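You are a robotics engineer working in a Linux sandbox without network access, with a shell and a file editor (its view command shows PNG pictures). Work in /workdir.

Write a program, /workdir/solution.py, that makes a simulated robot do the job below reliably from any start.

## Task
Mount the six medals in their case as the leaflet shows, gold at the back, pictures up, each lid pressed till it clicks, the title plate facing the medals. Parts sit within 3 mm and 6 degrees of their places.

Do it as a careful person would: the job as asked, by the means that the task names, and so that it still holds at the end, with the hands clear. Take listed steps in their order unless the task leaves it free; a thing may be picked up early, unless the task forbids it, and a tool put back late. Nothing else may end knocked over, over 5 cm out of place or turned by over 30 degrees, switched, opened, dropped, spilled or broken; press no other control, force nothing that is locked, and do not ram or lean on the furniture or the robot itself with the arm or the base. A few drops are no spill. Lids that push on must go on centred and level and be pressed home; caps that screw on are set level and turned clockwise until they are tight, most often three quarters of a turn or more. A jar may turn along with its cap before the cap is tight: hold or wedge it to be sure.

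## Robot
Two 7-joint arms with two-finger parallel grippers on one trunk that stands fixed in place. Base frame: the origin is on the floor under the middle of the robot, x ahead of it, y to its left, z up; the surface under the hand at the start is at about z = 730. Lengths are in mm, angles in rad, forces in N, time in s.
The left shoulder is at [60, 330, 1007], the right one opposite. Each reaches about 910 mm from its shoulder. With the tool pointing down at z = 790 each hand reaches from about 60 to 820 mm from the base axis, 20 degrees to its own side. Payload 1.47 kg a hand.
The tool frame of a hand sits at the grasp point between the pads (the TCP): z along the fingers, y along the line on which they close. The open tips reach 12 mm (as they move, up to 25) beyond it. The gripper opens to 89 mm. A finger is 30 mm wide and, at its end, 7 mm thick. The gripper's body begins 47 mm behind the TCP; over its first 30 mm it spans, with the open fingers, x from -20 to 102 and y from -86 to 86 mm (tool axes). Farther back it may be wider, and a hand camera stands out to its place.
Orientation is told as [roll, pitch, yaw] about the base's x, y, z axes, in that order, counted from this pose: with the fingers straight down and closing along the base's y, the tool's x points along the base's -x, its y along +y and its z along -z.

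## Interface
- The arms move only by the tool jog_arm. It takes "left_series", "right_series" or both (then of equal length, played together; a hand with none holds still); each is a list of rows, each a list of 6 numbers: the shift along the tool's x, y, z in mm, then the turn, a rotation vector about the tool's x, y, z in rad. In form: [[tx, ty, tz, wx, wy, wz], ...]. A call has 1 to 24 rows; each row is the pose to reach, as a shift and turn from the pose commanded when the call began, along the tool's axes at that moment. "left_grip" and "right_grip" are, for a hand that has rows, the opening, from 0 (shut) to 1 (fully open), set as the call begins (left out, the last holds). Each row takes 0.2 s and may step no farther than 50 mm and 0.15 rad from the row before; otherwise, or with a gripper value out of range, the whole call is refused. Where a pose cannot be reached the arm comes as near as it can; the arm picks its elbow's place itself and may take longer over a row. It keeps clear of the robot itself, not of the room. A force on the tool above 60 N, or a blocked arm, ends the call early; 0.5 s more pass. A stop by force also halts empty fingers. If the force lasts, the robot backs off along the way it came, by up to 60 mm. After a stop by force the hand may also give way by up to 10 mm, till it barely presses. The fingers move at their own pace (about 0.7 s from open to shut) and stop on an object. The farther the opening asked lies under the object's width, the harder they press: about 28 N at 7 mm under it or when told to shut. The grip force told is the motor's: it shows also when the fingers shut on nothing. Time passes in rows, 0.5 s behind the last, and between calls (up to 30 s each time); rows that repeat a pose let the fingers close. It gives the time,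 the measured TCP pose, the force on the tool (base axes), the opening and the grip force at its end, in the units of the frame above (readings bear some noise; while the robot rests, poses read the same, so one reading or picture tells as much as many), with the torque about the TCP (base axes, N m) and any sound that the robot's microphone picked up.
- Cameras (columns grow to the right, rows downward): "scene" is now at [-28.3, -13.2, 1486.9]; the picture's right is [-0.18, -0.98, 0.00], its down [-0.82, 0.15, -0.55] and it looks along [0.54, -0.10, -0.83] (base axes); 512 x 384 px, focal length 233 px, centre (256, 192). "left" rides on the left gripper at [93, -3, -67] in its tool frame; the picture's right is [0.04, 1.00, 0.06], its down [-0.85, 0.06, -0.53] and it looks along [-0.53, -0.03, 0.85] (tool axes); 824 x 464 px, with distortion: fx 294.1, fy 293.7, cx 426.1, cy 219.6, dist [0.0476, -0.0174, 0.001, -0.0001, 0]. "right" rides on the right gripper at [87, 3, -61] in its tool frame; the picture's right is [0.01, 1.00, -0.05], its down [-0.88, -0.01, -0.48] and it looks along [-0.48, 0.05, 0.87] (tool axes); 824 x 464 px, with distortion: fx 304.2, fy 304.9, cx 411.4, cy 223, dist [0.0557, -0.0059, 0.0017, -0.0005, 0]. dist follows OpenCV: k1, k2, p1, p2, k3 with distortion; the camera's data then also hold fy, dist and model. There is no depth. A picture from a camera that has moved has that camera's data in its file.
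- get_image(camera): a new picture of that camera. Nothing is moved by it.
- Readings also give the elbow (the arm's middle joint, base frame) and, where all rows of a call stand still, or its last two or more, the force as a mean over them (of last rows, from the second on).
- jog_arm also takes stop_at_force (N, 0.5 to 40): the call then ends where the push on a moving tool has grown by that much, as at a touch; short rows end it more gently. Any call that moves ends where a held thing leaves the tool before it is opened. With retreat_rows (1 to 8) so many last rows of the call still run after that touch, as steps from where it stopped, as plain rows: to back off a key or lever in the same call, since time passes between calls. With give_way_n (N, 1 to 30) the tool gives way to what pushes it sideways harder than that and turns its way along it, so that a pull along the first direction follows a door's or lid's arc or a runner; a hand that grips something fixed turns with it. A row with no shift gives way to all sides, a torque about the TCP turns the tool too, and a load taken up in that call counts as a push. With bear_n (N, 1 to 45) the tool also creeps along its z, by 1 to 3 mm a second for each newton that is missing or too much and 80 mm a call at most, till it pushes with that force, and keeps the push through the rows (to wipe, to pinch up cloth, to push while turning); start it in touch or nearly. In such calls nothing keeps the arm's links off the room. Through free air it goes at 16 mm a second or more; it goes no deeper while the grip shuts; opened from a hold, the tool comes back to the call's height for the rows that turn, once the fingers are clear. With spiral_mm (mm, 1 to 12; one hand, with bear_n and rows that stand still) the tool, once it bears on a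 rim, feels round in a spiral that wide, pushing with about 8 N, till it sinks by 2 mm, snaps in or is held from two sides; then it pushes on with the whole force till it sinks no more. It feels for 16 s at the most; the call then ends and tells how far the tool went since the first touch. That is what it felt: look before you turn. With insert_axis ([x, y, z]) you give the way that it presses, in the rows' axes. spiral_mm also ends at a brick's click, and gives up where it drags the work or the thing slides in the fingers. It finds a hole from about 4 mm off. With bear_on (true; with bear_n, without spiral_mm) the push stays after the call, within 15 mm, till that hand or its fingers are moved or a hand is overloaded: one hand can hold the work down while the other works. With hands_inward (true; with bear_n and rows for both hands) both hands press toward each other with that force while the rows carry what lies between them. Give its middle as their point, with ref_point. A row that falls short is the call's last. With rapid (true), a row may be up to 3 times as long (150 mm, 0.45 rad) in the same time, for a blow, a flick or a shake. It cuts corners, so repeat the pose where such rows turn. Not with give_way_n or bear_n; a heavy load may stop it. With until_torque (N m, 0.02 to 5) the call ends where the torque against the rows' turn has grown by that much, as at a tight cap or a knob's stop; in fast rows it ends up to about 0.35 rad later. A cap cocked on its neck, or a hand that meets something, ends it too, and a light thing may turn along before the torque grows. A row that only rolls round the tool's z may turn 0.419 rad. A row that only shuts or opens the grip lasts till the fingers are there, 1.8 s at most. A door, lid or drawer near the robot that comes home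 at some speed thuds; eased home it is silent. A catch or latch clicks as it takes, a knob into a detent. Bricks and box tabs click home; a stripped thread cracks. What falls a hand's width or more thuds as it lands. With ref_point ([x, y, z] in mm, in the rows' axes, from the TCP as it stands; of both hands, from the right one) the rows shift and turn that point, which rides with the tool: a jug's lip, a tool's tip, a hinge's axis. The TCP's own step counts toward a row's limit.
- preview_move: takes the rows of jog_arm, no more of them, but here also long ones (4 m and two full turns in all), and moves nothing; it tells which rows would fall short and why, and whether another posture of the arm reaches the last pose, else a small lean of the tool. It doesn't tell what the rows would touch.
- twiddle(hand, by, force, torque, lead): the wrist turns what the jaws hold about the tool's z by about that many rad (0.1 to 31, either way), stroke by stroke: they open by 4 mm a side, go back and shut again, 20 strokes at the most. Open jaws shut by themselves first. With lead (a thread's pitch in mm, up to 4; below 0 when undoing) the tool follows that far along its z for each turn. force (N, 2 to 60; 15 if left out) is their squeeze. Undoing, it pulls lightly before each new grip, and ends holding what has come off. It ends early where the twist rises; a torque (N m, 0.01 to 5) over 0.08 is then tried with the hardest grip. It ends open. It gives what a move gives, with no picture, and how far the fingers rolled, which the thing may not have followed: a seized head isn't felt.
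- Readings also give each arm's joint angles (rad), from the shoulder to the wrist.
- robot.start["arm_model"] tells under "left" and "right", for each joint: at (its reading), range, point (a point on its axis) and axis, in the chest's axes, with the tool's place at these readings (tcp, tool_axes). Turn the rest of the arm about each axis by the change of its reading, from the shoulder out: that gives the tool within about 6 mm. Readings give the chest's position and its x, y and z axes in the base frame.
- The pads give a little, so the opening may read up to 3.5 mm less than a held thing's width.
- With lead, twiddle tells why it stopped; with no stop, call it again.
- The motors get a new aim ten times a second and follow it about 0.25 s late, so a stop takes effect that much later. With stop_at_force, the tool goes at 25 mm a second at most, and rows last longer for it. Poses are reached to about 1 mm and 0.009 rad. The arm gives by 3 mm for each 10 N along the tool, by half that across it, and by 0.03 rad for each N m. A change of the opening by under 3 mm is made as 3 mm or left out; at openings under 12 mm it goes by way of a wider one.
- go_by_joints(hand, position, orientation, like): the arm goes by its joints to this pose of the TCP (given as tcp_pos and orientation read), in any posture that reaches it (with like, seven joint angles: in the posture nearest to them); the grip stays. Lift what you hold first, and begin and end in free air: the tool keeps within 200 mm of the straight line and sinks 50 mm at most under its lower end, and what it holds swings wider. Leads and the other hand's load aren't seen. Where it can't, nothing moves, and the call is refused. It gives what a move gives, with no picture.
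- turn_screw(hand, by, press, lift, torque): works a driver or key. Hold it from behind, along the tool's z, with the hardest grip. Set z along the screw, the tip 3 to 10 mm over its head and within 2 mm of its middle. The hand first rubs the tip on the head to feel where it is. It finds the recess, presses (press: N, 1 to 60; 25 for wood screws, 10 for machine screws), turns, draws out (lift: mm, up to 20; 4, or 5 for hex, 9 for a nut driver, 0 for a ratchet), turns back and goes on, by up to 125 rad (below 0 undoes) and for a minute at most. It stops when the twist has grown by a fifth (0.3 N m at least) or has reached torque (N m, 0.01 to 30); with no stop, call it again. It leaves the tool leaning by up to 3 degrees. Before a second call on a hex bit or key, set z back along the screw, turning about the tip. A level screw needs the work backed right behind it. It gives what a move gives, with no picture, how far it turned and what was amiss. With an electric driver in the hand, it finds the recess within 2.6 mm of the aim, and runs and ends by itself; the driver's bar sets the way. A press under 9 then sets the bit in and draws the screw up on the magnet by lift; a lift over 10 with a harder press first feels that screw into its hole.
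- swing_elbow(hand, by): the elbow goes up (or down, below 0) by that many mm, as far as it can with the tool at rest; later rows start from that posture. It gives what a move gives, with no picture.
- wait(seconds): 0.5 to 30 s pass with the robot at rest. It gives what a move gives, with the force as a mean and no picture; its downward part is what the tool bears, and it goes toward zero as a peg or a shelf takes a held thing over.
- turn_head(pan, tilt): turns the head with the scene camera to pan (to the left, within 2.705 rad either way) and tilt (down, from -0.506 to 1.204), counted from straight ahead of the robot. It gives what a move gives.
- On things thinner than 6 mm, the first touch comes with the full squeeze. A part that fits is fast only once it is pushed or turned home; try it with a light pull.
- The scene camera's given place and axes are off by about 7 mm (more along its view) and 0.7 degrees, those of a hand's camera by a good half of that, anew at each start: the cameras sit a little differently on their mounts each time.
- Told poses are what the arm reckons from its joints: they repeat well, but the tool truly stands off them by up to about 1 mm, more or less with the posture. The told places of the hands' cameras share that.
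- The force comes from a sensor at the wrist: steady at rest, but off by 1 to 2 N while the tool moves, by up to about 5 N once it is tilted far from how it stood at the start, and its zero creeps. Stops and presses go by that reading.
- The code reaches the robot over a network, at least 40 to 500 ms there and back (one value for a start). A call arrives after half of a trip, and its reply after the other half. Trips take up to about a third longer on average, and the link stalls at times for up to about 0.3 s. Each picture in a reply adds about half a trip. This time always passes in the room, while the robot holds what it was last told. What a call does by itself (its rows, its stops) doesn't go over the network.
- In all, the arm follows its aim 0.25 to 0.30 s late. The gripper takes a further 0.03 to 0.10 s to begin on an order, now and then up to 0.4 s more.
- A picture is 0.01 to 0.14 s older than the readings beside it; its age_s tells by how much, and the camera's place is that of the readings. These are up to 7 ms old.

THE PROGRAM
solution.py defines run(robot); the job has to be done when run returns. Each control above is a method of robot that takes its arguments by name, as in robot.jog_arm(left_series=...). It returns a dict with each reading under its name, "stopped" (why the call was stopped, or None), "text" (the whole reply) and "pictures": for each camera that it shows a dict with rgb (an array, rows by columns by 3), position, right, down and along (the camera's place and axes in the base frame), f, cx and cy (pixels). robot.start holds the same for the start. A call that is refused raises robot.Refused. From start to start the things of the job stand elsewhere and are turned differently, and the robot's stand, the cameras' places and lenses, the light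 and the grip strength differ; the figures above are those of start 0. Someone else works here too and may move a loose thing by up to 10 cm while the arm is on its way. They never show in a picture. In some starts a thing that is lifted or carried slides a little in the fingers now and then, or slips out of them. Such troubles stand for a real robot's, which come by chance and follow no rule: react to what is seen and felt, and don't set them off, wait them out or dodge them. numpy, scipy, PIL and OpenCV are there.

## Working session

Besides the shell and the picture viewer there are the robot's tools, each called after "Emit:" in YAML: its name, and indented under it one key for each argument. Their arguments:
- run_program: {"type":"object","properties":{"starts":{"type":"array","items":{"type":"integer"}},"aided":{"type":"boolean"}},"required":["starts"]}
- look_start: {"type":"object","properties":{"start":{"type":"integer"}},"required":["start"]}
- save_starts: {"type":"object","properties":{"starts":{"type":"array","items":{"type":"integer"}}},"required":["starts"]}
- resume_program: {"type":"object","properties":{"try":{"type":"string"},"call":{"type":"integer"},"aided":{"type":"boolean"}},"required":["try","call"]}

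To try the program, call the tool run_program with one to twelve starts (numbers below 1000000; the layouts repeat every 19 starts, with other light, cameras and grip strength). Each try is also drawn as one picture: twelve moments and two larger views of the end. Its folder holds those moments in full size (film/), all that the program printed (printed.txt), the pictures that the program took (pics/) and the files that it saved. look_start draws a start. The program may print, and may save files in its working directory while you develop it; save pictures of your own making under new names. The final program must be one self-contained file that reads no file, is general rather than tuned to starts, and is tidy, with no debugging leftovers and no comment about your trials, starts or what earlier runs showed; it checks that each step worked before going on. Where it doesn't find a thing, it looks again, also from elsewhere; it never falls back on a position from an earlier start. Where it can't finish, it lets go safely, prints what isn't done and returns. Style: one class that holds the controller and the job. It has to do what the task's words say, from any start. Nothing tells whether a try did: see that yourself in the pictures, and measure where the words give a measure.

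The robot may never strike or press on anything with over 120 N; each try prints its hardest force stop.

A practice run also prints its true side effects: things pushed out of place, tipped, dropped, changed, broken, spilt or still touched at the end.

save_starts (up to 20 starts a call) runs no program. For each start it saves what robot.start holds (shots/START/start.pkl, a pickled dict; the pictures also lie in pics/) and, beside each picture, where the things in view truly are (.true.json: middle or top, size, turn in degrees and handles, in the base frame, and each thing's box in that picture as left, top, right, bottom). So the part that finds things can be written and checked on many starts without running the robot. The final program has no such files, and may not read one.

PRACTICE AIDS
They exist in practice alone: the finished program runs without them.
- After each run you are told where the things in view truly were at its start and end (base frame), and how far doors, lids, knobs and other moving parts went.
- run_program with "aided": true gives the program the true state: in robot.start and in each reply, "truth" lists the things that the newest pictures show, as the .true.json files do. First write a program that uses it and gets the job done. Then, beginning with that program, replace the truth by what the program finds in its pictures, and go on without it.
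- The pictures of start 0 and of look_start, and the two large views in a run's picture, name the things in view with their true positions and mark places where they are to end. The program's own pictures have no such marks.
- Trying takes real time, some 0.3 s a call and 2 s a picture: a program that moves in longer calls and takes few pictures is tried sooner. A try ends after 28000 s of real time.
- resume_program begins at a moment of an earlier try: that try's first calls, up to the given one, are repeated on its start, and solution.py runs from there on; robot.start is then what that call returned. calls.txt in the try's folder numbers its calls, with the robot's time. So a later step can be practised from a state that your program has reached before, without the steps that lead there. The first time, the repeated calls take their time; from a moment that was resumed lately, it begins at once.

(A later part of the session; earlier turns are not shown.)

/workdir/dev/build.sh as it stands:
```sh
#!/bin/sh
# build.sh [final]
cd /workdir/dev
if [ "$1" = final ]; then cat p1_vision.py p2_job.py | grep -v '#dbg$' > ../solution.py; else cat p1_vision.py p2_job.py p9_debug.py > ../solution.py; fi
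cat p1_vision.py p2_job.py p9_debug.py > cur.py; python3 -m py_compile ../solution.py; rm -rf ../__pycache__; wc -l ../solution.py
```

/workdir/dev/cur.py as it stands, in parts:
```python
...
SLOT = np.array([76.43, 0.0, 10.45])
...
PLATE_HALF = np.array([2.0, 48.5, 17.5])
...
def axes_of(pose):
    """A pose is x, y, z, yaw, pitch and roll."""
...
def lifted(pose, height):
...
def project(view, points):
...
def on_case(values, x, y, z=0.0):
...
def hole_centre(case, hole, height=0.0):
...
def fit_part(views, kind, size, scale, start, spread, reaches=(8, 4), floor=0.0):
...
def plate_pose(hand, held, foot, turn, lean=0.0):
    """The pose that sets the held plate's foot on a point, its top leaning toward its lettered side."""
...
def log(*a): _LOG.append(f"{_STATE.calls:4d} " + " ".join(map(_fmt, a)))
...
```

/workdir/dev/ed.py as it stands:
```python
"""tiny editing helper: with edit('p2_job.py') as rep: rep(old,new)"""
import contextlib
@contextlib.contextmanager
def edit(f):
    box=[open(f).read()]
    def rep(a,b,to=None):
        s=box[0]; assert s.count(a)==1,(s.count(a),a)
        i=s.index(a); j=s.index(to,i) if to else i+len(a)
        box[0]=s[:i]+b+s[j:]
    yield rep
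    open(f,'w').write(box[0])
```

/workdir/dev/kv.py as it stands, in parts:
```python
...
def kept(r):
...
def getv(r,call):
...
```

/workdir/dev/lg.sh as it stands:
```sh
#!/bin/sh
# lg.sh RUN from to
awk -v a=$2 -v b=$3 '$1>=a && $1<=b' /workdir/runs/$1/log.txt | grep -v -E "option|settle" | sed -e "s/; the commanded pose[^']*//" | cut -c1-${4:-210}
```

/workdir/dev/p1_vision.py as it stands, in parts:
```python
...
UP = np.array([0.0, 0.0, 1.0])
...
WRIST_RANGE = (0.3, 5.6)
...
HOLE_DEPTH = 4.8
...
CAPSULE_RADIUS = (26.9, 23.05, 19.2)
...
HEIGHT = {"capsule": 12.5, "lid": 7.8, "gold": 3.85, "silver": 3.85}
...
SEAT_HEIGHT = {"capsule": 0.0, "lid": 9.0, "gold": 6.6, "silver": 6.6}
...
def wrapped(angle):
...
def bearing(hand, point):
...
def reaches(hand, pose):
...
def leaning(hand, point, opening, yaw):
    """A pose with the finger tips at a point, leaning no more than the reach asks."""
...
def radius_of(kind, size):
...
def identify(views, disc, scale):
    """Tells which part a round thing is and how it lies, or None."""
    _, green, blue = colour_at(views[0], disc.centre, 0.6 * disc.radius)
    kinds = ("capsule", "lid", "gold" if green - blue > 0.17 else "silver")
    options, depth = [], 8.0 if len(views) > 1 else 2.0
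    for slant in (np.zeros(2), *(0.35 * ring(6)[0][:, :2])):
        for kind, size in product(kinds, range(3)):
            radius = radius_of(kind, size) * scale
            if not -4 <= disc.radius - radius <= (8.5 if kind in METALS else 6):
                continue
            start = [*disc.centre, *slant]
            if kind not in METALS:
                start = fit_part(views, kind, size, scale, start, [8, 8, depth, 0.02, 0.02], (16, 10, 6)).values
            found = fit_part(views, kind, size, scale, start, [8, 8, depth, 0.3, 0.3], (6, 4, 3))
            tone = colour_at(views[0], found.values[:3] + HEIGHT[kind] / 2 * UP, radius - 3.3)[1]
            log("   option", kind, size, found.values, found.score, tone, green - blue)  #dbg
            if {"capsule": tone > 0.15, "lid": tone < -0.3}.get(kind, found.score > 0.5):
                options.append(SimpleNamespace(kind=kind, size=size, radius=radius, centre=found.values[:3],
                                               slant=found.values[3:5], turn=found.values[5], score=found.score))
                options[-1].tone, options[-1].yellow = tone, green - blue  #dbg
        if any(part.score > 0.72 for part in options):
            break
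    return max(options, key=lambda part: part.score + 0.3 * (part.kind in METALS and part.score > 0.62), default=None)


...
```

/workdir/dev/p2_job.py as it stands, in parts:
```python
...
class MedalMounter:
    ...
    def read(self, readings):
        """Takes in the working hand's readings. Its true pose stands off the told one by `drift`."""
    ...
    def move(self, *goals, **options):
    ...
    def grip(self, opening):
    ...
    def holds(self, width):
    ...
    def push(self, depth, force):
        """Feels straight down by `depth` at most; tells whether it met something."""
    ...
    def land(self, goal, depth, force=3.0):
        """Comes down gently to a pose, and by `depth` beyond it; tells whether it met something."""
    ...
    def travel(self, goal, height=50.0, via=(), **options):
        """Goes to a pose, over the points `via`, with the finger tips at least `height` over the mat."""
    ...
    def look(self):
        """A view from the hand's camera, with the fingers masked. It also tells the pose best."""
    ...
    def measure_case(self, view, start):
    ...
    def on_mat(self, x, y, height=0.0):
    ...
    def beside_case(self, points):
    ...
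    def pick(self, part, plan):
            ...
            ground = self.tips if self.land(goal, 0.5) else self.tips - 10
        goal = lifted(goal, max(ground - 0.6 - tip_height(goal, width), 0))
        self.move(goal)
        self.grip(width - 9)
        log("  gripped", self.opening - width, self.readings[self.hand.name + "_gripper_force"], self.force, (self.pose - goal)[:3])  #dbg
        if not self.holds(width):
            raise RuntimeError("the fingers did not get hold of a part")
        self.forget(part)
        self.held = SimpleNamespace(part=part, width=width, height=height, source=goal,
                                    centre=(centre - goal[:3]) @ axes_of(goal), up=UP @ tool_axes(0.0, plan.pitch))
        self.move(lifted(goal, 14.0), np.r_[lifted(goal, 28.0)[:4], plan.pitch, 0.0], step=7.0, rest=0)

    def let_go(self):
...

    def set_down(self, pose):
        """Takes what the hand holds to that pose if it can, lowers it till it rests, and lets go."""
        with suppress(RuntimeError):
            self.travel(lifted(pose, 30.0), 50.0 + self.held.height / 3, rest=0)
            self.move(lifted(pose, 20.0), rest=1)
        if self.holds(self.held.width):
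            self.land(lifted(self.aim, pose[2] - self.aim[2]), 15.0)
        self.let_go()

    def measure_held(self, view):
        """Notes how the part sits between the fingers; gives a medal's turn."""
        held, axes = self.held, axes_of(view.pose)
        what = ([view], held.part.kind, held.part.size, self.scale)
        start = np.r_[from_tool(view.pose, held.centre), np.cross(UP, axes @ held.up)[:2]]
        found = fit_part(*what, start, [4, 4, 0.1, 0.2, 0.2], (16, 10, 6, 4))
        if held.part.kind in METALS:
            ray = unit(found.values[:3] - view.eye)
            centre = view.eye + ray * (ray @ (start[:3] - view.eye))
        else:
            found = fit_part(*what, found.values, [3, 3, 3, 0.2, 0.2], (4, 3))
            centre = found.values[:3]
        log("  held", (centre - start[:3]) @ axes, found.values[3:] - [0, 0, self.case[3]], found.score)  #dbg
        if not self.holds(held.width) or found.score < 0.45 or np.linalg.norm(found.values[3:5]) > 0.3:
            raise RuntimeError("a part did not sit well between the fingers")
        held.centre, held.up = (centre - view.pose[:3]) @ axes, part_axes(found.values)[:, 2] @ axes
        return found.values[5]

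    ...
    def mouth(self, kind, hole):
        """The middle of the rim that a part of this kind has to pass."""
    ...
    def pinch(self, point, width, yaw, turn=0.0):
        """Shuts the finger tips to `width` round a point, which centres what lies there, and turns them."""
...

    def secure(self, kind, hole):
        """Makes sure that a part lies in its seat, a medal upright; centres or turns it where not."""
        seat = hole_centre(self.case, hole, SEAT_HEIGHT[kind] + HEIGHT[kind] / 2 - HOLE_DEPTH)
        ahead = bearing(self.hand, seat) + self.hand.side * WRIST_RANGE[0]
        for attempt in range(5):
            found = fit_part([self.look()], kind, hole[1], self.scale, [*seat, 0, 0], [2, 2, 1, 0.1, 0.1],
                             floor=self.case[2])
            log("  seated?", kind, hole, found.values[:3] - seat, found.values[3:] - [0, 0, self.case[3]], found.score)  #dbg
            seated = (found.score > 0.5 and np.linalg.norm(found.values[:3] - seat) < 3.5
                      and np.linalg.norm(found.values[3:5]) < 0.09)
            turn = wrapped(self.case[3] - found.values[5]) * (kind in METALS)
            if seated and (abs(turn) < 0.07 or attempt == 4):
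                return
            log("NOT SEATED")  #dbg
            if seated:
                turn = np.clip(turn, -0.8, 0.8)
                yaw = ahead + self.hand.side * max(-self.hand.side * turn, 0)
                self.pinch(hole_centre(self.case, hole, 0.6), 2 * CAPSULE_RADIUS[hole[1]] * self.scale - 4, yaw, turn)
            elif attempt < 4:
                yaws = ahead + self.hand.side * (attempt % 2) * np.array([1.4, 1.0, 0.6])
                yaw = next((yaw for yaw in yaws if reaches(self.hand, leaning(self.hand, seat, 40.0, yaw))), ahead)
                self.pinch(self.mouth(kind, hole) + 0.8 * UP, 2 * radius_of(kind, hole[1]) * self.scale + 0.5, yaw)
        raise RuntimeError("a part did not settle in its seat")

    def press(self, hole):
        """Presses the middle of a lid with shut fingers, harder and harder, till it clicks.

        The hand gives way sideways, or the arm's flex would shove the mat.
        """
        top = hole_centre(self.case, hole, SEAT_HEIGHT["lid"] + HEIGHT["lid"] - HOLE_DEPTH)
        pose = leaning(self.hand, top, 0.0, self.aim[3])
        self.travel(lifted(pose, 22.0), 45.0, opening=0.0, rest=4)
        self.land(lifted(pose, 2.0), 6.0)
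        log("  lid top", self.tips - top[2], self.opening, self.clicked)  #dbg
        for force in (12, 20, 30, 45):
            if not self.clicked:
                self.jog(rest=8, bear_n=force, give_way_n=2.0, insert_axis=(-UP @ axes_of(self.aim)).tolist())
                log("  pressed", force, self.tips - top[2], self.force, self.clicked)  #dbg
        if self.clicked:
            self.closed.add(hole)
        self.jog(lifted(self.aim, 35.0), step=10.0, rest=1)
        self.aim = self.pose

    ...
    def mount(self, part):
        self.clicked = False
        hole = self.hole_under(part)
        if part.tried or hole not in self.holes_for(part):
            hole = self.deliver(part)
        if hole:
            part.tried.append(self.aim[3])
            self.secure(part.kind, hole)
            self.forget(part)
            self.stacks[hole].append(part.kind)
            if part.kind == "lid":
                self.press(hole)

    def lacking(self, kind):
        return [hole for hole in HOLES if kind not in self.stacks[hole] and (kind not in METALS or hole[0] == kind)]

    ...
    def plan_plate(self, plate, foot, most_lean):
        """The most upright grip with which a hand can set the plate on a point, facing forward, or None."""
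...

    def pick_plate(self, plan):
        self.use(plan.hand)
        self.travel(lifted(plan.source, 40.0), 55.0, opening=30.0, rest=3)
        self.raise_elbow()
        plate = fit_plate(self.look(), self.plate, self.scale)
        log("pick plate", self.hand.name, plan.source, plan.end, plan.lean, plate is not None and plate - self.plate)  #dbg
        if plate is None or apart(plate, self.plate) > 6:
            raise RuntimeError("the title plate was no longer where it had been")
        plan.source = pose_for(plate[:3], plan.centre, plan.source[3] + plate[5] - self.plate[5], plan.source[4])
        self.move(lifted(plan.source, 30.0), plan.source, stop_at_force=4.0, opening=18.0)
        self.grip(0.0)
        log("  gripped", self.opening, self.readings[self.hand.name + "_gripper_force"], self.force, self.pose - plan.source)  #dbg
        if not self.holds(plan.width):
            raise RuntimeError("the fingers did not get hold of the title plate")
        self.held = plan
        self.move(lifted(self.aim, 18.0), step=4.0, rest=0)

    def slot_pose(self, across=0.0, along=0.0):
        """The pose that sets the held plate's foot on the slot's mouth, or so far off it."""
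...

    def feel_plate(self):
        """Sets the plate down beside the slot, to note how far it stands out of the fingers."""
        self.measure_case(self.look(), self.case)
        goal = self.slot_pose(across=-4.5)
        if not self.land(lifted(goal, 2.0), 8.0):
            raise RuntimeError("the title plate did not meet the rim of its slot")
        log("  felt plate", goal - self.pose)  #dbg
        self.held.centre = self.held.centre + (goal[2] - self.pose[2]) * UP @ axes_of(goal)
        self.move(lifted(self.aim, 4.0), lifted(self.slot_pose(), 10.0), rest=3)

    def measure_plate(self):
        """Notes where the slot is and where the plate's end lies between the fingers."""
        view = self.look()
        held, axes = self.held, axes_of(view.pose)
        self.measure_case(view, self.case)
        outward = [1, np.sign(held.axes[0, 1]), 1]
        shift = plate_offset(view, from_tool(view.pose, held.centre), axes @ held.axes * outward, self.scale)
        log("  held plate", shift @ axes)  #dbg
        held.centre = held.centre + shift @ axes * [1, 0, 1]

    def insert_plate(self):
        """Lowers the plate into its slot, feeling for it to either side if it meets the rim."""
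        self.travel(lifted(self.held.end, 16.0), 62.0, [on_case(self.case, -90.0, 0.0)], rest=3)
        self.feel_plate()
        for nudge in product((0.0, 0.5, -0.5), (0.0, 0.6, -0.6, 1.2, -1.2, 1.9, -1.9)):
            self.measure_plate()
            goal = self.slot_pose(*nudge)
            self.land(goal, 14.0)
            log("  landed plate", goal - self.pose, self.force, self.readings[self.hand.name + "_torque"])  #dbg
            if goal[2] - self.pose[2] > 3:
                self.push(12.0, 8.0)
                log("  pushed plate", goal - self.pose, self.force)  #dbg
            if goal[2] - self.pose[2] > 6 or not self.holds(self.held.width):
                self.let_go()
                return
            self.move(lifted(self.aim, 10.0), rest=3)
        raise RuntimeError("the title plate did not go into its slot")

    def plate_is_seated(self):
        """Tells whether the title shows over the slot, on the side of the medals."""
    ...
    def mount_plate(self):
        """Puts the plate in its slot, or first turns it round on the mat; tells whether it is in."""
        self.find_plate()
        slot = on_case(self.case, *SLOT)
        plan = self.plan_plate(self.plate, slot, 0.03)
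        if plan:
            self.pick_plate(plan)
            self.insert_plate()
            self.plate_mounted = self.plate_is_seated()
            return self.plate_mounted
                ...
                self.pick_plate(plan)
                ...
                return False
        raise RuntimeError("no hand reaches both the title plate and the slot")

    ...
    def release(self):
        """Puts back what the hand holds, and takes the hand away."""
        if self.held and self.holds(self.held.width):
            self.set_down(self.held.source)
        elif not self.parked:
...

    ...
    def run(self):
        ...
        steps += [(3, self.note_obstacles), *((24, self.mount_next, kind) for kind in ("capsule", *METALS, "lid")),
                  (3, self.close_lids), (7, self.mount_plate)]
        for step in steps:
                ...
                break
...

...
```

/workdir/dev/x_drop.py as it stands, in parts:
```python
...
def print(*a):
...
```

View /workdir/dev/m.png

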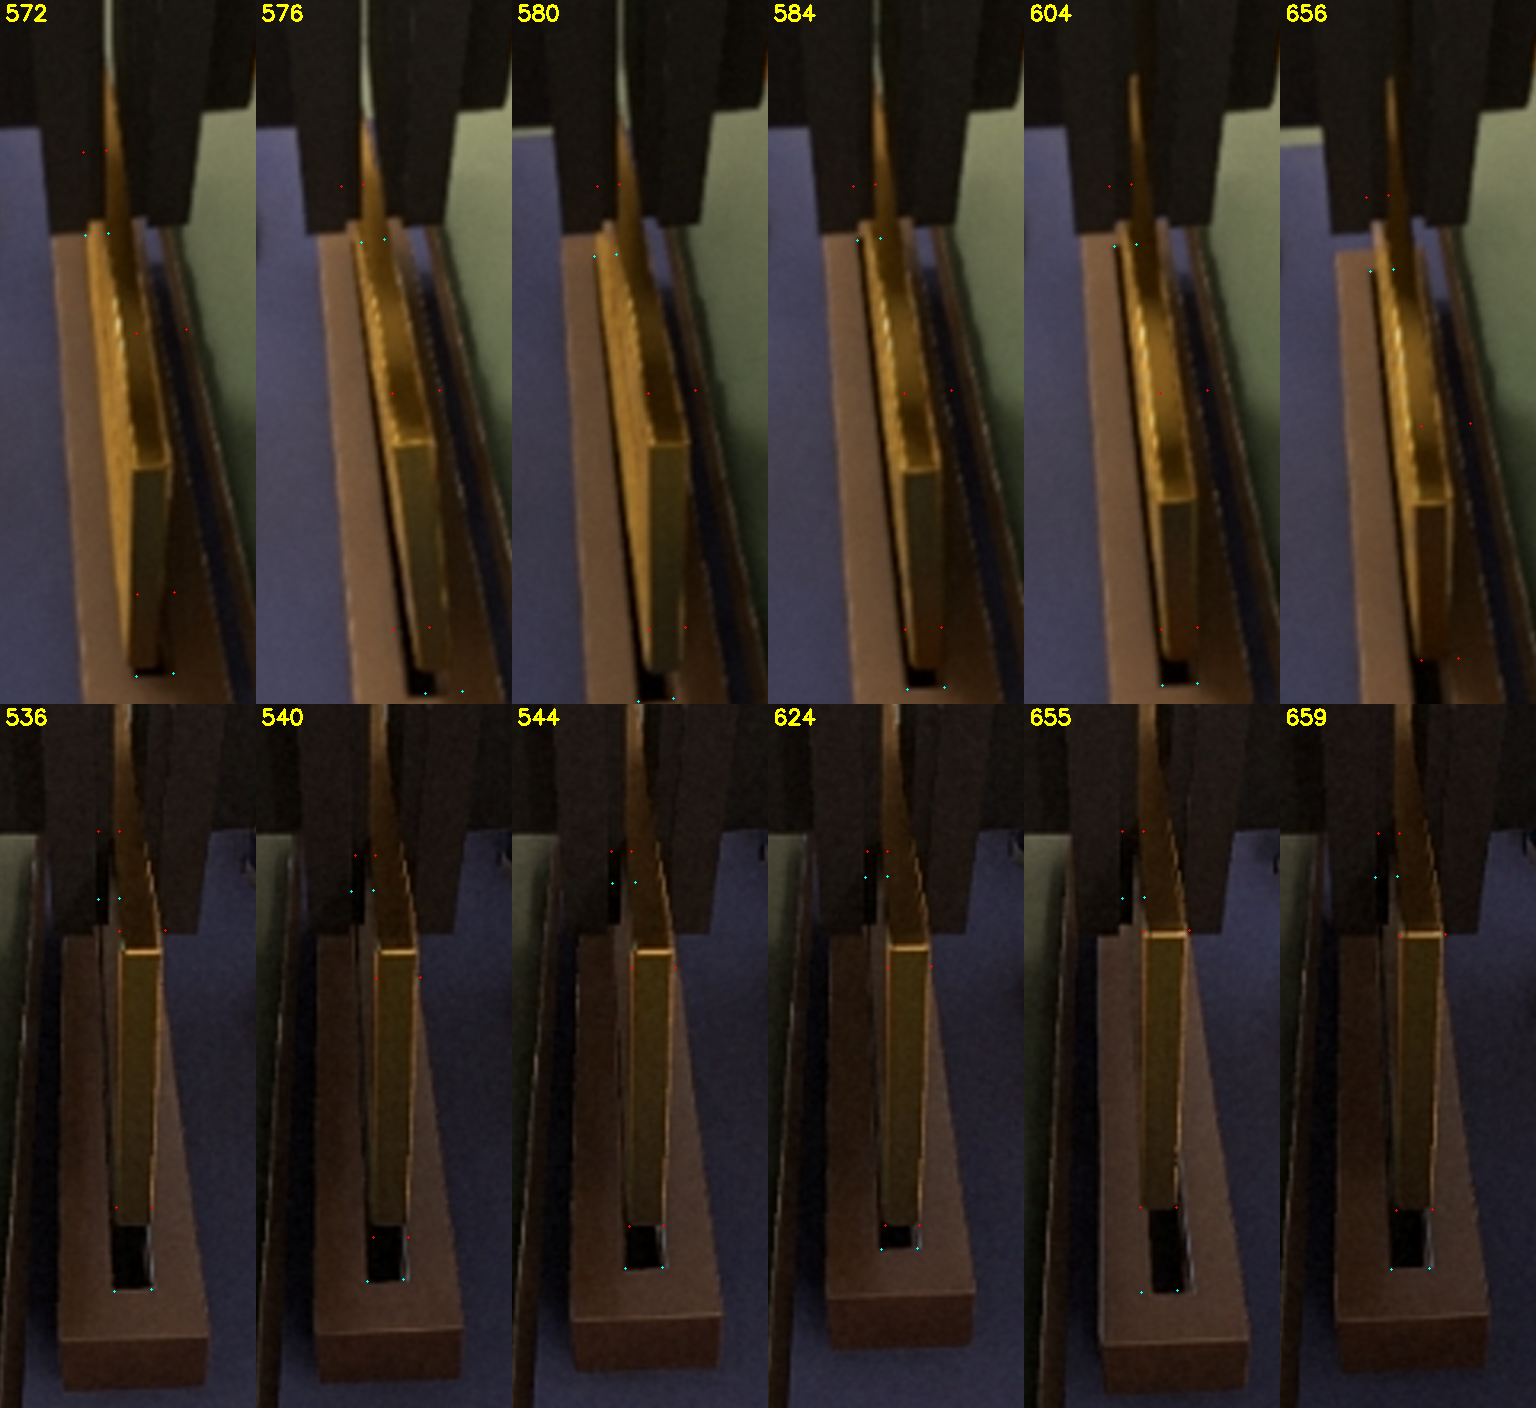

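```bash
cd /workdir/dev; python3 - <<'E'
import glob,re
num=lambda s:[float(x) for x in re.findall(r'-?\d+\.\d+',s)]
for f in sorted(glob.glob('/workdir/runs/01[126]_*/log.txt')):
    o=[];n=0
    T=open(f).read()
    for l in T.split('\n'):
        if 'pick plate' in l: v=num(l); o.append(f'| p{v[4]} ln{v[12]}'); n=0; g=1
        elif o and 'gripped' in l: o.append('F%.0f'%num(l)[1])
        elif 'felt plate' in l: o.append('felt %.1f'%num(l)[2])
        elif 'held plate' in l and n==0: o.append('x %.1f'%num(l)[0])
        elif 'plate end' in l and n==0: o.append('c%.2f'%num(l)[0])
        elif 'landed plate' in l:
            n+=1
            if n<4: o.append('L%.1f'%num(l)[2])
    print(f.split('/')[3][:3],f.split('/')[3][9:],'slip' if 'left the tool' in T else '',' '.join(o))
E
python3 pv.py 016_start198 540 -80 750 640 720 70
```

```text
011 104 slip c0.28 | p0.0 ln0.0 F26 c0.08 | p0.9 ln0.0 c0.06 | p0.9 ln0.0
011 16  c0.37 | p-0.15 ln0.0 F25 c0.33 x 0.0 L1.8 L7.8
011 39  c0.39 | p0.0 ln0.0 F26 c0.31 x 1.1 L1.3 L9.8
011 40  c0.33 | p0.0 ln0.0 F21 c0.41 x -0.5 L9.1
011 41 slip c0.37 | p0.0 ln0.0 F25 c0.36 x 0.2 L8.4
011 43 slip c0.23 | p0.0 ln0.0 F26 c0.28 x 2.2 L-4.7 L-3.5 L-4.2 | p0.0 ln0.0 F26 c0.32 x -0.1 L-1.4 L7.5
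011 45  c0.34 | p0.0 ln0.0 F26 c0.36 x 0.1 L1.2 L8.5
011 48  c0.27 | p-0.15 ln0.0 F26 c0.46 x 0.0 L8.6
011 51  c0.33 | p0.0 ln0.0 F26 c0.40 x -0.2 L9.1
011 52  c0.34 | p-0.3 ln0.03 F26 c0.26 x 0.9 L1.5 L9.1
011 56  c0.31 | p0.0 ln0.0 F26 c0.28 x -0.6 L9.1
011 63 slip c0.22 | p-0.15 ln0.0 F19 c0.37 x 1.4 L1.0 L8.3
012 104  | p0.0 ln0.0 F26 | p0.9 ln0.0 F26 felt -0.5 c0.24 x -0.2 L10.1
012 116  | p0.0 ln0.0 F26 felt -0.1 c0.23 x -0.8 L9.4
012 117  | p0.0 ln0.0 F26 felt 0.5 c0.31 x -0.7 L9.3
012 118  
012 122  | p-0.3 ln0.03 F26 felt -0.8 c0.28 x -1.0 L9.9
012 123 slip | p0.0 ln0.0 F24 | p0.9 ln0.0 F24 felt 3.4 c-0.00 x 0.0 L0.1 L0.5 L0.3 | p0.9 ln0.0 F24 | p0.9 ln0.0 F24 felt 3.9 c0.00 x 0.0 L-0.7 L-0.7 L-0.4 | p0.9 ln0.0 F24 felt 1.1 c0.01 x 0.0 L0.1 L-0.4 L0.2 | p0.9 ln0.0 F24 felt 2.7 c0.00 x 0.0 L0.7 L0.6 L0.5 | p0.9 ln0.0 F24 felt -1.2 c0.01 x 0.0 L0.0 L-0.2 L-0.4
012 125  | p0.45 ln0.0 F26 felt 0.3 c0.20 x -0.4 L1.9 L1.2 L9.7
012 126 slip | p0.0 ln0.0 F22 felt -2.8 c0.33 x -1.2 L10.1
012 128  
012 129  | p0.0 ln0.0 F26 felt 0.2 c0.17 x -0.4 L9.4
012 131  | p0.0 ln0.0 F26 felt 0.3 c0.23 x -0.1 L9.7
012 43  | p0.0 ln0.0 F26 felt -0.0 c0.28 x 0.3 L9.1
016 190  | p0.0 ln0.0 F26 felt -0.4 c0.25 x -0.7 L9.6
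016 191  | p0.0 ln0.0 F18 felt -0.8 c0.29 x -0.4 L10.1
016 193 slip | p0.0 ln0.0 F26 felt 0.1 c0.21 x -1.2 L9.3
016 194  | p0.0 ln0.0 F26 felt 0.3 c0.23 x -0.2 L9.6
016 195  | p0.0 ln0.0 F19 felt 0.4 c0.23 x 0.1 L9.4
016 196  | p-0.15 ln0.0 F26 felt -0.0 c0.23 x 0.4 L9.4
016 197  | p0.0 ln0.0 F25 felt -0.5 c0.24 x -0.2 L9.7
016 198  | p-0.3 ln0.0 F26 felt -6.2 c0.03 x 0.0 L-4.9 L-0.1 L-4.0
016 199  | p0.0 ln0.0 F26 | p0.9 ln0.0 F25 felt -0.0 c0.31 x 0.1 L1.6 L2.0 L7.6
016 200  | p-0.15 ln0.0 F25 felt 0.8 c0.22 x 0.5 L9.6
016 201  | p0.45 ln0.0 F18 felt 0.0 c0.24 x -1.2 L10.1
016 204  | p-0.3 ln0.03 F26 felt -4.9 c0.28 x -1.6 L2.5 L2.7 L3.0 | p-0.3 ln0.03 F26 felt -0.4 c0.15 x -0.2 L7.8
```

View /workdir/dev/m.png

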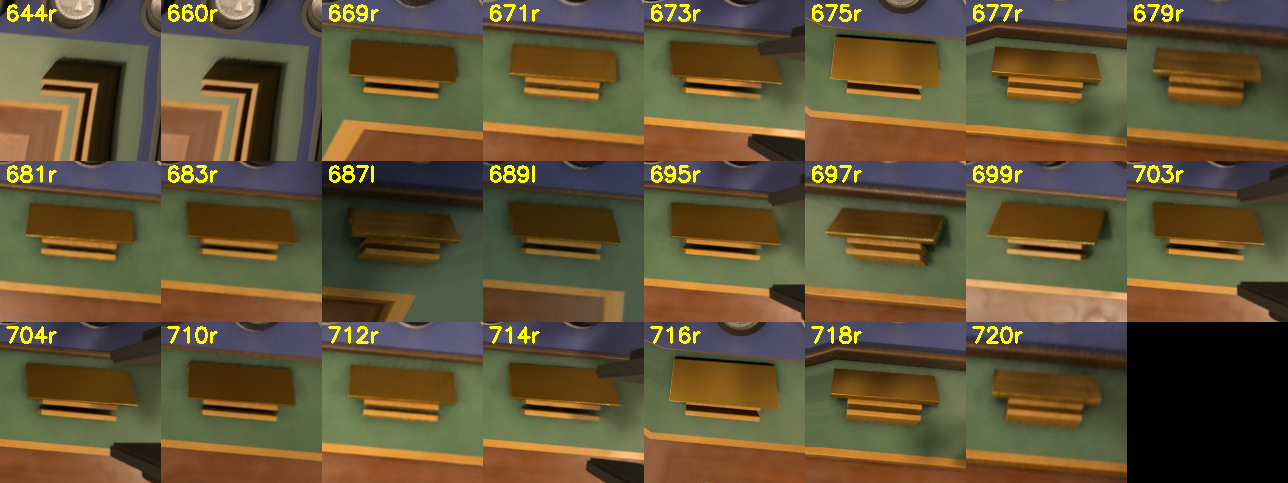

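```bash
cd /workdir/dev && ./lg.sh 016_start196 195 345 250 | grep -E "inspect|pick|gripped" | sed -e 's/tone=.*//' | cut -c1-170; cat > t38.py <<'E'
import glob,re,numpy as np
num=lambda s:[float(x) for x in re.findall(r'-?\d+\.\d+',s)]
T={190:(-93.4,[-95,-93,-100,-96,-92,-93]),191:(-92.2,[-94,-94,-89,-92,-93,-94]),193:(-92,[-91,-91,-93,-92,-92,-93]),194:(-85.7,[-89,-83,-87,-85,-86,-86]),195:(-92.4,[-91,-92,-95,-90,-90,-91]),196:(-90.2,[-89,-91,-88,-90,-87,-94]),197:(-91.2,[-91,-91,-89,-93,-92,-91]),198:(-95,[-96,-95,-96,-95,-96,-94]),199:(-83.3,[-84,-83,-80,-83,-83,-83]),200:(-90.2,[-93,-89,-89,-93,-91,-89]),201:(-90.2,[-90,-89,-91,-90,-88,-89]),204:(-83.2,[-85,-80,-83,-86,-82,-82])}
for s,(c,m) in T.items():
    R={}
    for l in open(f'/workdir/runs/016_start{s}/log.txt'):
        w=l.split()
        if len(w)>3 and w[1]=='seated?' and w[2] in('gold','silver'): R.setdefault((w[2],int(w[4][0])),[]).append(np.degrees(num(l)[5]))
    print(s,'  '.join('%s>%.0f'%(','.join('%.0f'%x for x in R[k]),t-c) for k,t in zip(sorted(R),m)))
E
python3 t38.py;  python3 kv.py 016_start196 -c 202 204 237 270 303 336
```

```text
 204 inspect capsule 0 [659.90 183.22 757.59] -> {kind=lid size=0 radius=25.90 centre=[658.59 188.10 759.08] slant=[-0.30 -0.19] turn=0.00 score=0.53 
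 237 inspect capsule 0 [661.52 183.40 755.52] -> None
 270 inspect capsule 0 [661.20 183.12 756.24] -> None
 303 inspect capsule 0 [661.28 183.38 755.55] -> None
 336 inspect capsule 0 [661.18 183.35 755.78] -> {kind=capsule size=0 radius=25.90 centre=[661.66 183.70 755.11] slant=[0.00 -0.00] turn=0.00 score=0.92 
 339 pick left [661.66 183.70 774.19 0.091 0.000 0.000] pitch -0.00 yaw -0.00 cost 0.03 0.00 (silver 0) shift [-0.03 -0.17 0.06] 0.91
 343   gripped -0.29 27.90 [-0.40 0.00 -1.10] [0.36 0.53 -0.64]
190 -2>-2  1>0  -0>-7  0>-3  1>1  -0>0
191 -1>-2  -1>-2  1>3  -0>0  -4,1>-1  0>-2
193 1>1  0>1  -2>-1  1>0  0>0  -1>-1
194 -1>-3  3>3  -2>-1  2>1  1>-0  1>-0
195 1>1  1>0  5,-2>-3  5,1>2  2>2  1>1
196 1>1  -0>-1  2>2  1>0  3>3  -5,-3>-4
197 -0>0  1>0  5,2>2  -2>-2  -1>-1  1>0
198 -1>-1  1>0  -1>-1  1>0  4,-1>-1  1>1
199 -0>-1  6,1>0  2>3  1>0  0>0  0>0
200 -3>-3  1>1  1>1  -1>-3  -0>-1  0>1
201 0>0  0>1  1>-1  0>0  -0>2  -1>1
204 -2>-2  3>3  0>0  -3>-3  1>1  -1>1
```

View /workdir/dev/m.png

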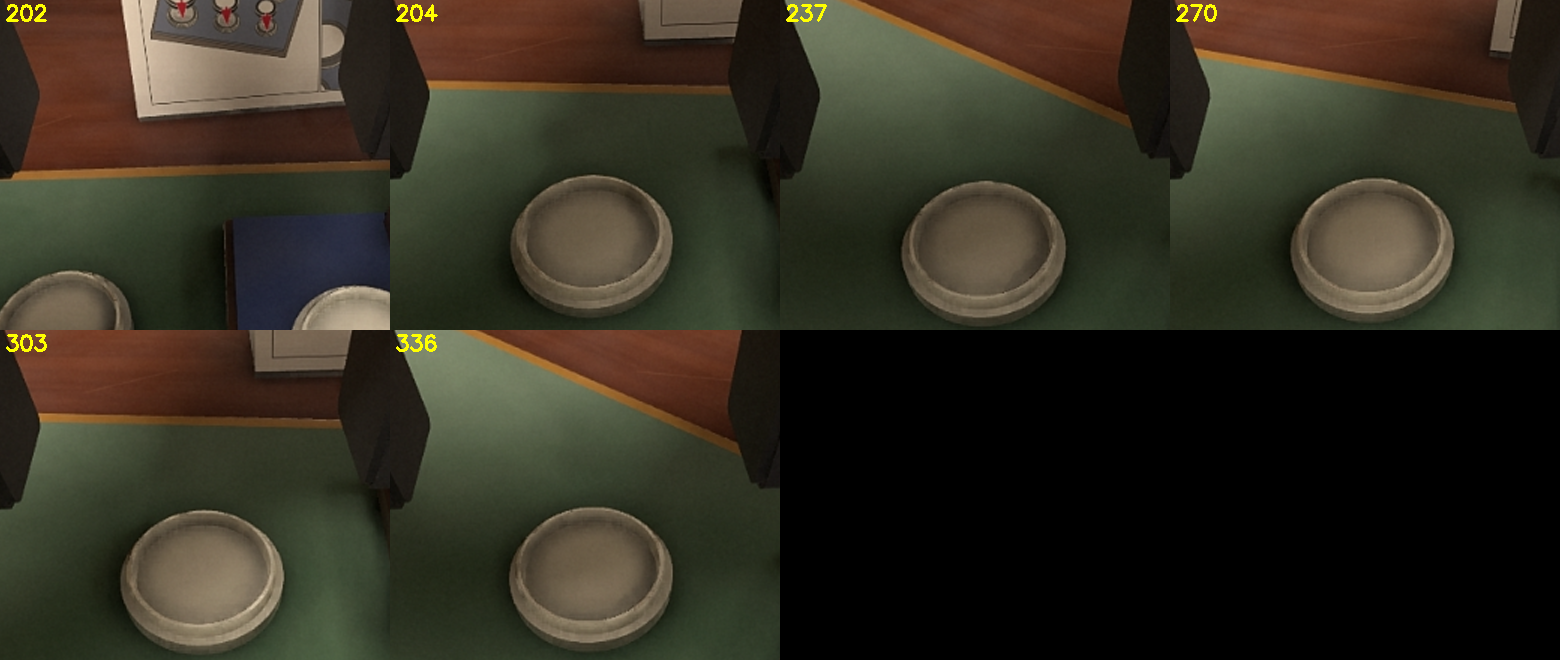

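```bash
cd /workdir/dev && awk '$1==204||$1==237||$1==336' ../runs/016_start196/log.txt | grep "option capsule 0" | awk '!s[$1]++' | cut -c1-120; cat > t39.py <<'E'
from kv import *
import re
r='016_start190'; o=[]
for c in sorted(kept(r)):
    st=kept(r)[c][0][4]
    if len(st['stacks']['gold',2])<2: continue
    v=SimpleNamespace(**kept(r)[c][0][2]); seat=hole_centre(st['case'],('gold',2),6.6+1.9-4.8); u=project(v,seat)
    if np.linalg.norm(seat-v.eye)>215 or not(60<u[0]<760 and 40<u[1]<420): continue
    v,j,h=getv(r,c); f=fit_part([v],'gold',2,j.scale,[*seat,0,0],[2,2,1,.1,.1])
    if f.score>.6: o.append('%d:%d %.1f (%.2f)'%(c,len(st['stacks']['gold',2]),np.degrees(f.values[5]-j.case[3]),f.score))
print('; '.join(o))
E
python3 t39.py; grep -n "(gold 2)" ../runs/016_start190/log.txt | cut -c1-150 | tail -3
```

```text
 204    option capsule 0 [661.51 183.66 755.29 -0.001 -0.000 0.000] 0.93 0.01 -0.11
 237    option capsule 0 [661.46 183.41 755.20 0.002 0.001 0.000] 0.94 0.14 -0.11
 336    option capsule 0 [661.64 183.68 755.14 0.002 -0.000 0.000] 0.92 0.15 -0.12
321:2 -0.2 (0.89); 326:2 -0.0 (0.87); 340:2 -0.1 (0.89); 345:2 -0.2 (0.88); 394:2 -0.3 (0.93); 399:2 -0.0 (0.93); 438:2 -0.1 (0.95); 440:2 -0.0 (0.94); 443:2 -0.2 (0.95); 504:3 -6.5 (0.89); 508:3 -6.5 (0.89); 516:3 -6.3 (0.83)
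1443: 443 pick right [554.59 -338.62 765.57 -0.347 0.000 0.000] pitch -0.00 yaw -0.20 cost 0.19 0.00 (gold 2) shift [0.45 -0.14 0.07] 0.94
1448: 452   landed lid (gold 2) [-0.66 0.21 3.17] tips -3.01 [-0.50 0.20 1.00]
1449: 455   seated? lid (gold 2) [0.53 -0.22 -0.23] [0.00 0.00 0.05] 0.92
```

```bash
cd /workdir/dev && cat > t40.py <<'E'
import glob,re,numpy as np
np.set_printoptions(suppress=True,precision=2,linewidth=200)
num=lambda s:[float(x) for x in re.findall(r'-?\d+\.\d+',s)]
S={}
for f in sorted(glob.glob('/workdir/runs/01[1256]_*/log.txt')):
    opts=[]
    for l in open(f):
        w=l.split()
        if len(w)<3: continue
        if w[1]=='option': v=num(l); opts.append((w[2],int(w[3]),v[6],v[7],v[8]))
        elif w[1]=='disc': opts=[]
        elif w[1]=='inspect':
            m=re.search(r'kind=(\w+) size=(\d).*score=([\d.]+) tone=(\S+) yellow=([-\d.]+)',l)
            if m and float(m[3])>.72:
                S.setdefault('true '+m[1],[]).append([float(m[3]),float(m[4]),float(m[5])])
                for k in ('capsule','lid','medal'):
                    o=[x for x in opts if (x[0] if x[0] in('capsule','lid') else 'medal')==k and x[0]!=m[1]]
                    if o: S.setdefault(f'{m[1]} as {k}',[]).append(list(max(o,key=lambda x:x[2])[2:4]))
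            opts=[]
for k in sorted(S):
    a=np.array(S[k]); print(k,len(a),*[np.percentile(a[:,i],[0,2,50,98,100]) for i in range(a.shape[1])])
E
python3 t40.py
```

```text
capsule as lid 303 [0.37 0.45 0.53 0.6  0.62] [-0.75 -0.46  0.06  0.63  0.8 ]
capsule as medal 225 [0.15 0.18 0.26 0.35 0.38] [-0.19 -0.01  0.52  0.92  1.19]
gold as capsule 185 [0.22 0.28 0.45 0.55 0.8 ] [-0.64 -0.59 -0.26  0.13  0.59]
gold as lid 185 [0.32 0.46 0.56 0.65 0.67] [-0.74 -0.68 -0.35 -0.1   0.3 ]
lid as capsule 285 [0.35 0.41 0.5  0.61 0.65] [-1.19 -1.03 -0.59 -0.11  0.02]
lid as medal 211 [0.11 0.14 0.27 0.4  0.45] [-0.96 -0.82 -0.34 -0.05  0.1 ]
silver as capsule 142 [0.41 0.44 0.54 0.59 0.61] [-0.7  -0.51 -0.17  0.15  0.27]
silver as lid 142 [0.41 0.45 0.57 0.66 0.67] [-0.97 -0.76 -0.36 -0.1   0.04]
true capsule 303 [0.73 0.75 0.87 0.94 0.94] [0.15 0.31 0.63 0.97 1.05] [-0.26 -0.24 -0.16 -0.07  1.64]
true gold 186 [0.74 0.83 0.92 0.94 0.95] [-0.77 -0.65 -0.33  0.04  0.12] [0.43 0.51 0.96 1.76 2.05]
true lid 285 [0.78 0.85 0.95 0.98 0.99] [-1.46 -1.32 -1.   -0.75 -0.57] [-0.38 -0.33 -0.18 -0.09 -0.01]
true silver 181 [0.73 0.77 0.9  0.94 0.95] [-0.78 -0.51 -0.18  0.26  0.35] [-0.47 -0.32 -0.22 -0.11 -0.08]
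```

```bash
cd /workdir/dev && cp p1_vision.py p1_v014.bak && cp p2_job.py p2_v014.bak && python3 - <<'E'
from ed import edit
with edit('p1_vision.py') as rep:
    rep('''            if {"capsule": tone > 0.15, "lid": tone < -0.3}.get(kind, found.score > 0.5):
''','''            pale = tone > (-0.3 if found.score > 0.72 else 0.15)
            if {"capsule": pale, "lid": tone < -0.3}.get(kind, found.score > 0.5):
''')
with edit('p2_job.py') as rep:
    rep('''    def secure(self, kind, hole):
''','''    def seat(self, kind, hole):
        return hole_centre(self.case, hole, SEAT_HEIGHT[kind] + HEIGHT[kind] / 2 - HOLE_DEPTH)

    def look_at_seat(self, kind, hole):
        """Tells whether a part lies level in its seat, and the turn that would set a medal upright."""
        seat = self.seat(kind, hole)
        found = fit_part([self.look()], kind, hole[1], self.scale, [*seat, 0, 0], [2, 2, 1, 0.1, 0.1], floor=self.case[2])
        log("  seated?", kind, hole, found.values[:3] - seat, found.values[3:] - [0, 0, self.case[3]], found.score)  #dbg
        seated = (found.score > 0.5 and np.linalg.norm(found.values[:3] - seat) < 3.5
                  and np.linalg.norm(found.values[3:5]) < 0.09)
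        return seated, wrapped(self.case[3] - found.values[5])

    def secure(self, kind, hole):
        """Makes sure that a part lies in its seat; centres it with the finger tips where not."""
        seat, side = self.seat(kind, hole), self.hand.side
        ahead = bearing(self.hand, seat) + side * WRIST_RANGE[0]
        for attempt in count():
            if self.look_at_seat(kind, hole)[0]:
                return
            log("NOT SEATED")  #dbg
            if attempt == 4:
                raise RuntimeError("a part did not settle in its seat")
            yaws = ahead + side * (attempt % 2) * np.array([1.4, 1.0, 0.6])
            yaw = next((yaw for yaw in yaws if reaches(self.hand, leaning(self.hand, seat, 40.0, yaw))), ahead)
            self.pinch(self.mouth(kind, hole) + 0.8 * UP, 2 * radius_of(kind, hole[1]) * self.scale + 0.5, yaw)

    def straighten(self, hole):
        """Turns a capsule in its hole till the medal's picture stands upright."""
        rim, side = hole_centre(self.case, hole, 0.6), self.hand.side
        for _ in range(5):
            seated, turn = self.look_at_seat(hole[0], hole)
            if not seated or abs(turn) < 0.06:
                return
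            log("NOT UPRIGHT")  #dbg
            turn = np.clip(turn, -0.8, 0.8)
            yaw = bearing(self.hand, rim) + side * (WRIST_RANGE[0] + max(-side * turn, 0))
            self.pinch(rim, 2 * CAPSULE_RADIUS[hole[1]] * self.scale - 4, yaw, turn)

''','    def press(self')
    rep('''            if part.kind == "lid":
                self.press(hole)
''','''            if part.kind == "lid":
                self.press(hole)
            if part.kind != "capsule":
                self.straighten(hole)
''')
E
grep -n "count" p1_vision.py | head
```

```text
51:# The parts; sizes are counted from large to small.
165:        count = max(np.linalg.norm(change[:3]) / step, abs(change[3:]).sum() / 0.14)
166:        path += list(np.linspace(path[-1], pose, int(np.ceil(count - 1e-6)) + 1)[1:])
250:def ring(count):
252:    a = (np.arange(count) + 0.5) * 2 * np.pi / count
431:    count = sum(e.free.sum() for e in seen)
432:    return SimpleNamespace(values=values, score=hits / max(count, 12), edges=seen)
```

```bash
cd /workdir/dev && python3 - <<'E'
from ed import edit
with edit('p2_job.py') as rep:
    rep('''        for attempt in count():
''','''        yaws = ahead + side * np.array([1.4, 1.0, 0.6])
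        across = next((yaw for yaw in yaws if reaches(self.hand, leaning(self.hand, seat, 40.0, yaw))), ahead)
        pinches = [ahead, across, ahead, across]
        while not self.look_at_seat(kind, hole)[0]:
            log("NOT SEATED")  #dbg
            if not pinches:
                raise RuntimeError("a part did not settle in its seat")
            self.pinch(self.mouth(kind, hole) + 0.8 * UP, 2 * radius_of(kind, hole[1]) * self.scale + 0.5, pinches.pop(0))

''','    def straighten(self')
E
grep -h "pick plate" ../runs/01[26]_*/log.txt | cut -c1-150 | sort -k4 | awk '{print $4,$5,$6,$7,$8,$9,$11,$12,$13,$14}' | uniq | head -40
```

```text
left [376.57 100.92 777.91 1.651 0.000 [589.22 117.21 805.59 4.789
left [393.73 75.03 787.98 1.631 0.000 [614.91 88.11 816.34 4.768
left [397.80 7.26 784.74 1.476 0.000 [630.87 -7.87 812.98 4.689
left [406.25 40.51 772.11 1.451 0.000 [636.68 10.82 799.33 4.679
left [407.20 42.40 770.91 1.456 0.000 [638.88 12.36 798.77 4.679
left [412.41 -9.93 781.91 1.526 0.000 [634.25 -17.86 810.60 4.676
left [428.44 93.74 783.22 1.616 0.000 [654.49 113.25 810.86 4.785
left [452.44 -21.38 774.48 1.536 0.000 [654.88 -31.14 801.76 4.669
left [453.05 -21.73 773.74 1.541 0.000 [656.44 -31.01 801.61 4.667
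left [462.53 32.78 791.77 1.626 -0.150 [691.37 -2.94 818.86 4.710
left [487.01 82.30 777.65 1.257 -0.150 [717.24 46.89 805.92 4.708
left [515.17 -41.15 793.52 1.845 -0.300 [741.53 23.00 821.70 4.821
left [515.33 105.42 786.78 1.561 0.000 [724.13 117.46 814.95 4.783
left [515.43 -41.01 792.98 1.850 -0.300 [742.93 23.84 821.77 4.824
left [563.62 -33.13 786.05 1.770 0.000 [621.08 167.29 786.82 4.826
left [564.54 -33.44 787.46 1.770 0.000 [620.04 167.48 788.70 4.832
left [564.88 -34.56 788.88 1.765 0.000 [620.19 166.60 788.55 4.824
left [616.65 181.10 790.70 1.700 0.900 [770.91 -13.99 819.24 1.692
left [616.86 179.93 790.70 1.695 0.900 [770.73 -14.11 819.56 1.688
left [617.09 180.72 790.25 1.700 0.900 [770.74 -14.10 819.74 1.689
left [617.60 180.87 790.03 1.705 0.900 [770.73 -14.12 819.62 1.688
left [617.86 181.01 790.28 1.700 0.900 [771.08 -14.13 819.38 1.690
left [618.14 180.45 790.27 1.700 0.900 [770.91 -14.00 819.28 1.692
left [618.84 177.97 791.56 1.673 0.900 [770.85 -13.80 819.15 1.683
left [619.97 181.09 788.54 1.679 0.900 [770.19 -14.48 817.52 1.684
right [337.86 -153.47 782.37 -1.935 0.000 [581.67 -153.30 810.03 -4.766
right [431.71 -40.67 786.82 -1.820 0.000 [676.87 -46.42 814.99 -4.717
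right [485.04 -15.99 780.90 -4.672 0.450 [730.14 -4.82 809.56 -1.562
right [485.36 -15.62 781.39 -4.687 0.450 [730.79 -5.15 810.81 -1.570
right [534.22 -79.41 784.16 -1.681 -0.300 [746.00 -96.31 811.38 -4.800
right [551.61 -78.78 784.13 -1.656 -0.300 [760.97 -95.12 811.07 -4.787
```

```bash
cd /workdir/dev && grep -h "pushed plate" ../runs/01[126]_*/log.txt | awk '{printf "%s ",$6}'; echo; python3 - <<'E'
from ed import edit
with edit('p2_job.py') as rep:
    rep('''height=height, source=goal,''','''height=height, refuge=goal,''')
    rep('''    def set_down(self, pose):
''','''    def set_down(self, pose):
        """Takes what the hand holds to that pose if it can, lowers it till it rests, and lets go.

        What has slid in the fingers lands early; it is left to settle and is then set straight.
        """
        held = self.held
        with suppress(RuntimeError):
            self.travel(lifted(pose, 30.0), 49.0 + held.height / 2, rest=0)
            self.move(lifted(pose, 22.0), rest=1)
        if self.holds(held.width):
            self.land(lifted(self.aim, pose[2] - self.aim[2]), 15.0)
            log("  set down", self.pose - pose)  #dbg
            if self.pose[2] > pose[2] + 1.5:
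                self.grip(held.width + 8)
                self.push(self.pose[2] - pose[2], 3.0)
                self.grip(held.width - 9)
        self.let_go()

''','    def measure_held(self')
    rep('''        self.held = plan
        self.move(lifted(self.aim, 18.0), step=4.0, rest=0)
''','''        self.held, plan.refuge = plan, plan.source
        for foot, plate in self.plate_stands():
            pose = plate_pose(self.hand, plan, foot, plate[5])
            if reaches(self.hand, pose):
                plan.refuge, self.plate = pose, plate
                break
        self.move(lifted(self.aim, 18.0), step=4.0, rest=0)
''')
    rep('''    def pick_plate(self, plan):
''','''    def plate_stands(self):
        """Yields the foot and the pose of a plate that stands on bare mat, facing forward, ready to be mounted."""
        for side, x in product((self.hand.side, -self.hand.side), (-50.0, 10.0)):
            foot = self.on_mat(x, side * 210.0)
            plate = np.r_[foot + PLATE_HALF[2] * self.scale * UP, 0.0, 0.0, self.case[3] + np.pi]
            if self.beside_case(foot) > 65 and self.plan_plate(plate, on_case(self.case, *SLOT), 0.0):
                yield foot, plate

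    def pick_plate(self, plan):
        """Takes the plate, and chooses where to stand it if it cannot go into the slot from this grip."""
''')
    rep('''    def feel_plate(self):
''','''    def feel_plate(self):
        """Sets the plate down beside the slot; notes and tells how far it has slid out of the fingers."""
        self.travel(lifted(self.slot_pose(across=-4.5), 22.0), 67.0, [on_case(self.case, -90.0, 0.0)], rest=3)
        self.measure_case(self.look(), self.case)
        goal = self.slot_pose(across=-4.5)
        if not self.land(lifted(goal, 2.0), 8.0):
            raise RuntimeError("the title plate did not meet the rim of its slot")
        log("  felt plate", goal - self.pose)  #dbg
        slid = self.pose[2] - goal[2]
        self.held.centre = self.held.centre - slid * UP @ axes_of(goal)
        self.move(lifted(self.aim, 4.0), lifted(self.slot_pose(), 10.0), rest=3)
        return slid

''','    def measure_plate(self')
    rep('''        self.travel(lifted(self.held.end, 16.0), 62.0''','''        if self.feel_plate() > 2.5:
            raise RuntimeError("the title plate had slid in the fingers")
        for nudge in product((0.0, 0.5, -0.5), (0.0, 0.6, -0.6, 1.2, -1.2, 1.9, -1.9)):
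            self.measure_plate()
            goal = self.slot_pose(*nudge)
            self.land(goal, 14.0)
            log("  landed plate", goal - self.pose, self.force, self.readings[self.hand.name + "_torque"])  #dbg
            if goal[2] - self.pose[2] > 3:
                self.push(12.0, 8.0)
                log("  pushed plate", goal - self.pose, self.force)  #dbg
            depth = goal[2] - self.pose[2]
            if depth > 7 or not self.holds(self.held.width):
                self.let_go()
                return
            if depth < -2.5:
                break
            self.move(lifted(self.aim, 10.0 + max(depth - 2, 0)), rest=3)
''','        raise RuntimeError("the title plate did not go into')
    rep('''        slot = on_case(self.case, *SLOT)
''','''        plan = self.plan_plate(self.plate, on_case(self.case, *SLOT), 0.03)
        if plan:
            self.pick_plate(plan)
            self.insert_plate()
            self.plate_mounted = self.plate_is_seated()
            return self.plate_mounted
        for foot, _ in self.plate_stands():
            plan = self.plan_plate(self.plate, foot, 0.0)
            if plan:
                self.pick_plate(plan)
                self.set_down(plan.refuge)
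                return False
''','        raise RuntimeError("no hand reaches both')
    rep('''self.set_down(self.held.source)''','''self.set_down(self.held.refuge)''')
    rep('''(7, self.mount_plate)''','''(12, self.mount_plate)''')
    rep('''"""Puts back what the hand holds, and takes the hand away."""''','''"""Puts down what the hand holds, and takes the hand away."""''')
E
./build.sh
cat > t41.py <<'E'
from kv import *
for d in sorted(glob.glob('/workdir/runs/016_*')):
    r=os.path.basename(d); c=max(c for c,k in kept(r).items() if k[0][4]['held'] is not None and hasattr(k[0][4]['held'],'lean'))
    v,j,h=getv(r,c); j.hand=h; o=[]
    for foot,plate in j.plate_stands():
        p=plate_pose(h,j.held,foot,plate[5]); q=j.plan_plate(plate,on_case(j.case,*SLOT),0.03)
        o.append('%s %s>%s %.2f'%(foot[:2].round(),'ok' if reaches(h,p) else 'NO',q.hand.name[0],q.source[4]))
    print(r[-3:],h.name,'%.2f'%j.held.source[4],' | '.join(o[:2]))
E
python3 t41.py
```

```text
8.81 9.76 9.18 8.61 4.81 7.75 8.67 8.55 9.11 9.21 9.12 8.33 10.29 9.37 9.31 9.93 9.85 10.06 9.52 9.91 9.20 9.99 10.08 9.38 9.60 9.40 9.37 9.69 9.50 9.64 10.11 3.13 3.32 3.35 3.20 3.12 9.57 
1732 ../solution.py
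190 right 0.00 [ 445. -354.] ok>r 0.00 | [ 504. -357.] ok>r 0.00
191 left 0.00 [515. 197.] ok>l 0.00 | [575. 195.] ok>l 0.00
193 left 0.00 [523. 217.] ok>l 0.00 | [581. 215.] ok>l 0.00
194 left 0.00 [583. 318.] ok>l 0.00 | [643. 322.] ok>l 0.00
195 left 0.00 [540. 179.] ok>l 0.00 | [599. 176.] ok>l 0.00
196 left -0.15 [570. 205.] ok>l -0.15 | [628. 205.] ok>l -0.15
197 left 0.00 [509. 205.] ok>l 0.00 | [569. 204.] ok>l 0.00
198 right -0.30 [ 607. -288.] ok>r -0.30 | [ 664. -293.] ok>r -0.30
199 left 0.90 [621. 167.] ok>l 0.90 | [681. 174.] ok>l 0.90
200 left -0.15 [596. 255.] ok>l -0.15 | [654. 254.] ok>l -0.15
201 right 0.45 [ 601. -219.] ok>r 0.45 | [ 662. -219.] ok>r 0.45
204 left -0.30 [595. 203.] ok>l 0.45 | [654. 210.] ok>l 0.45
```

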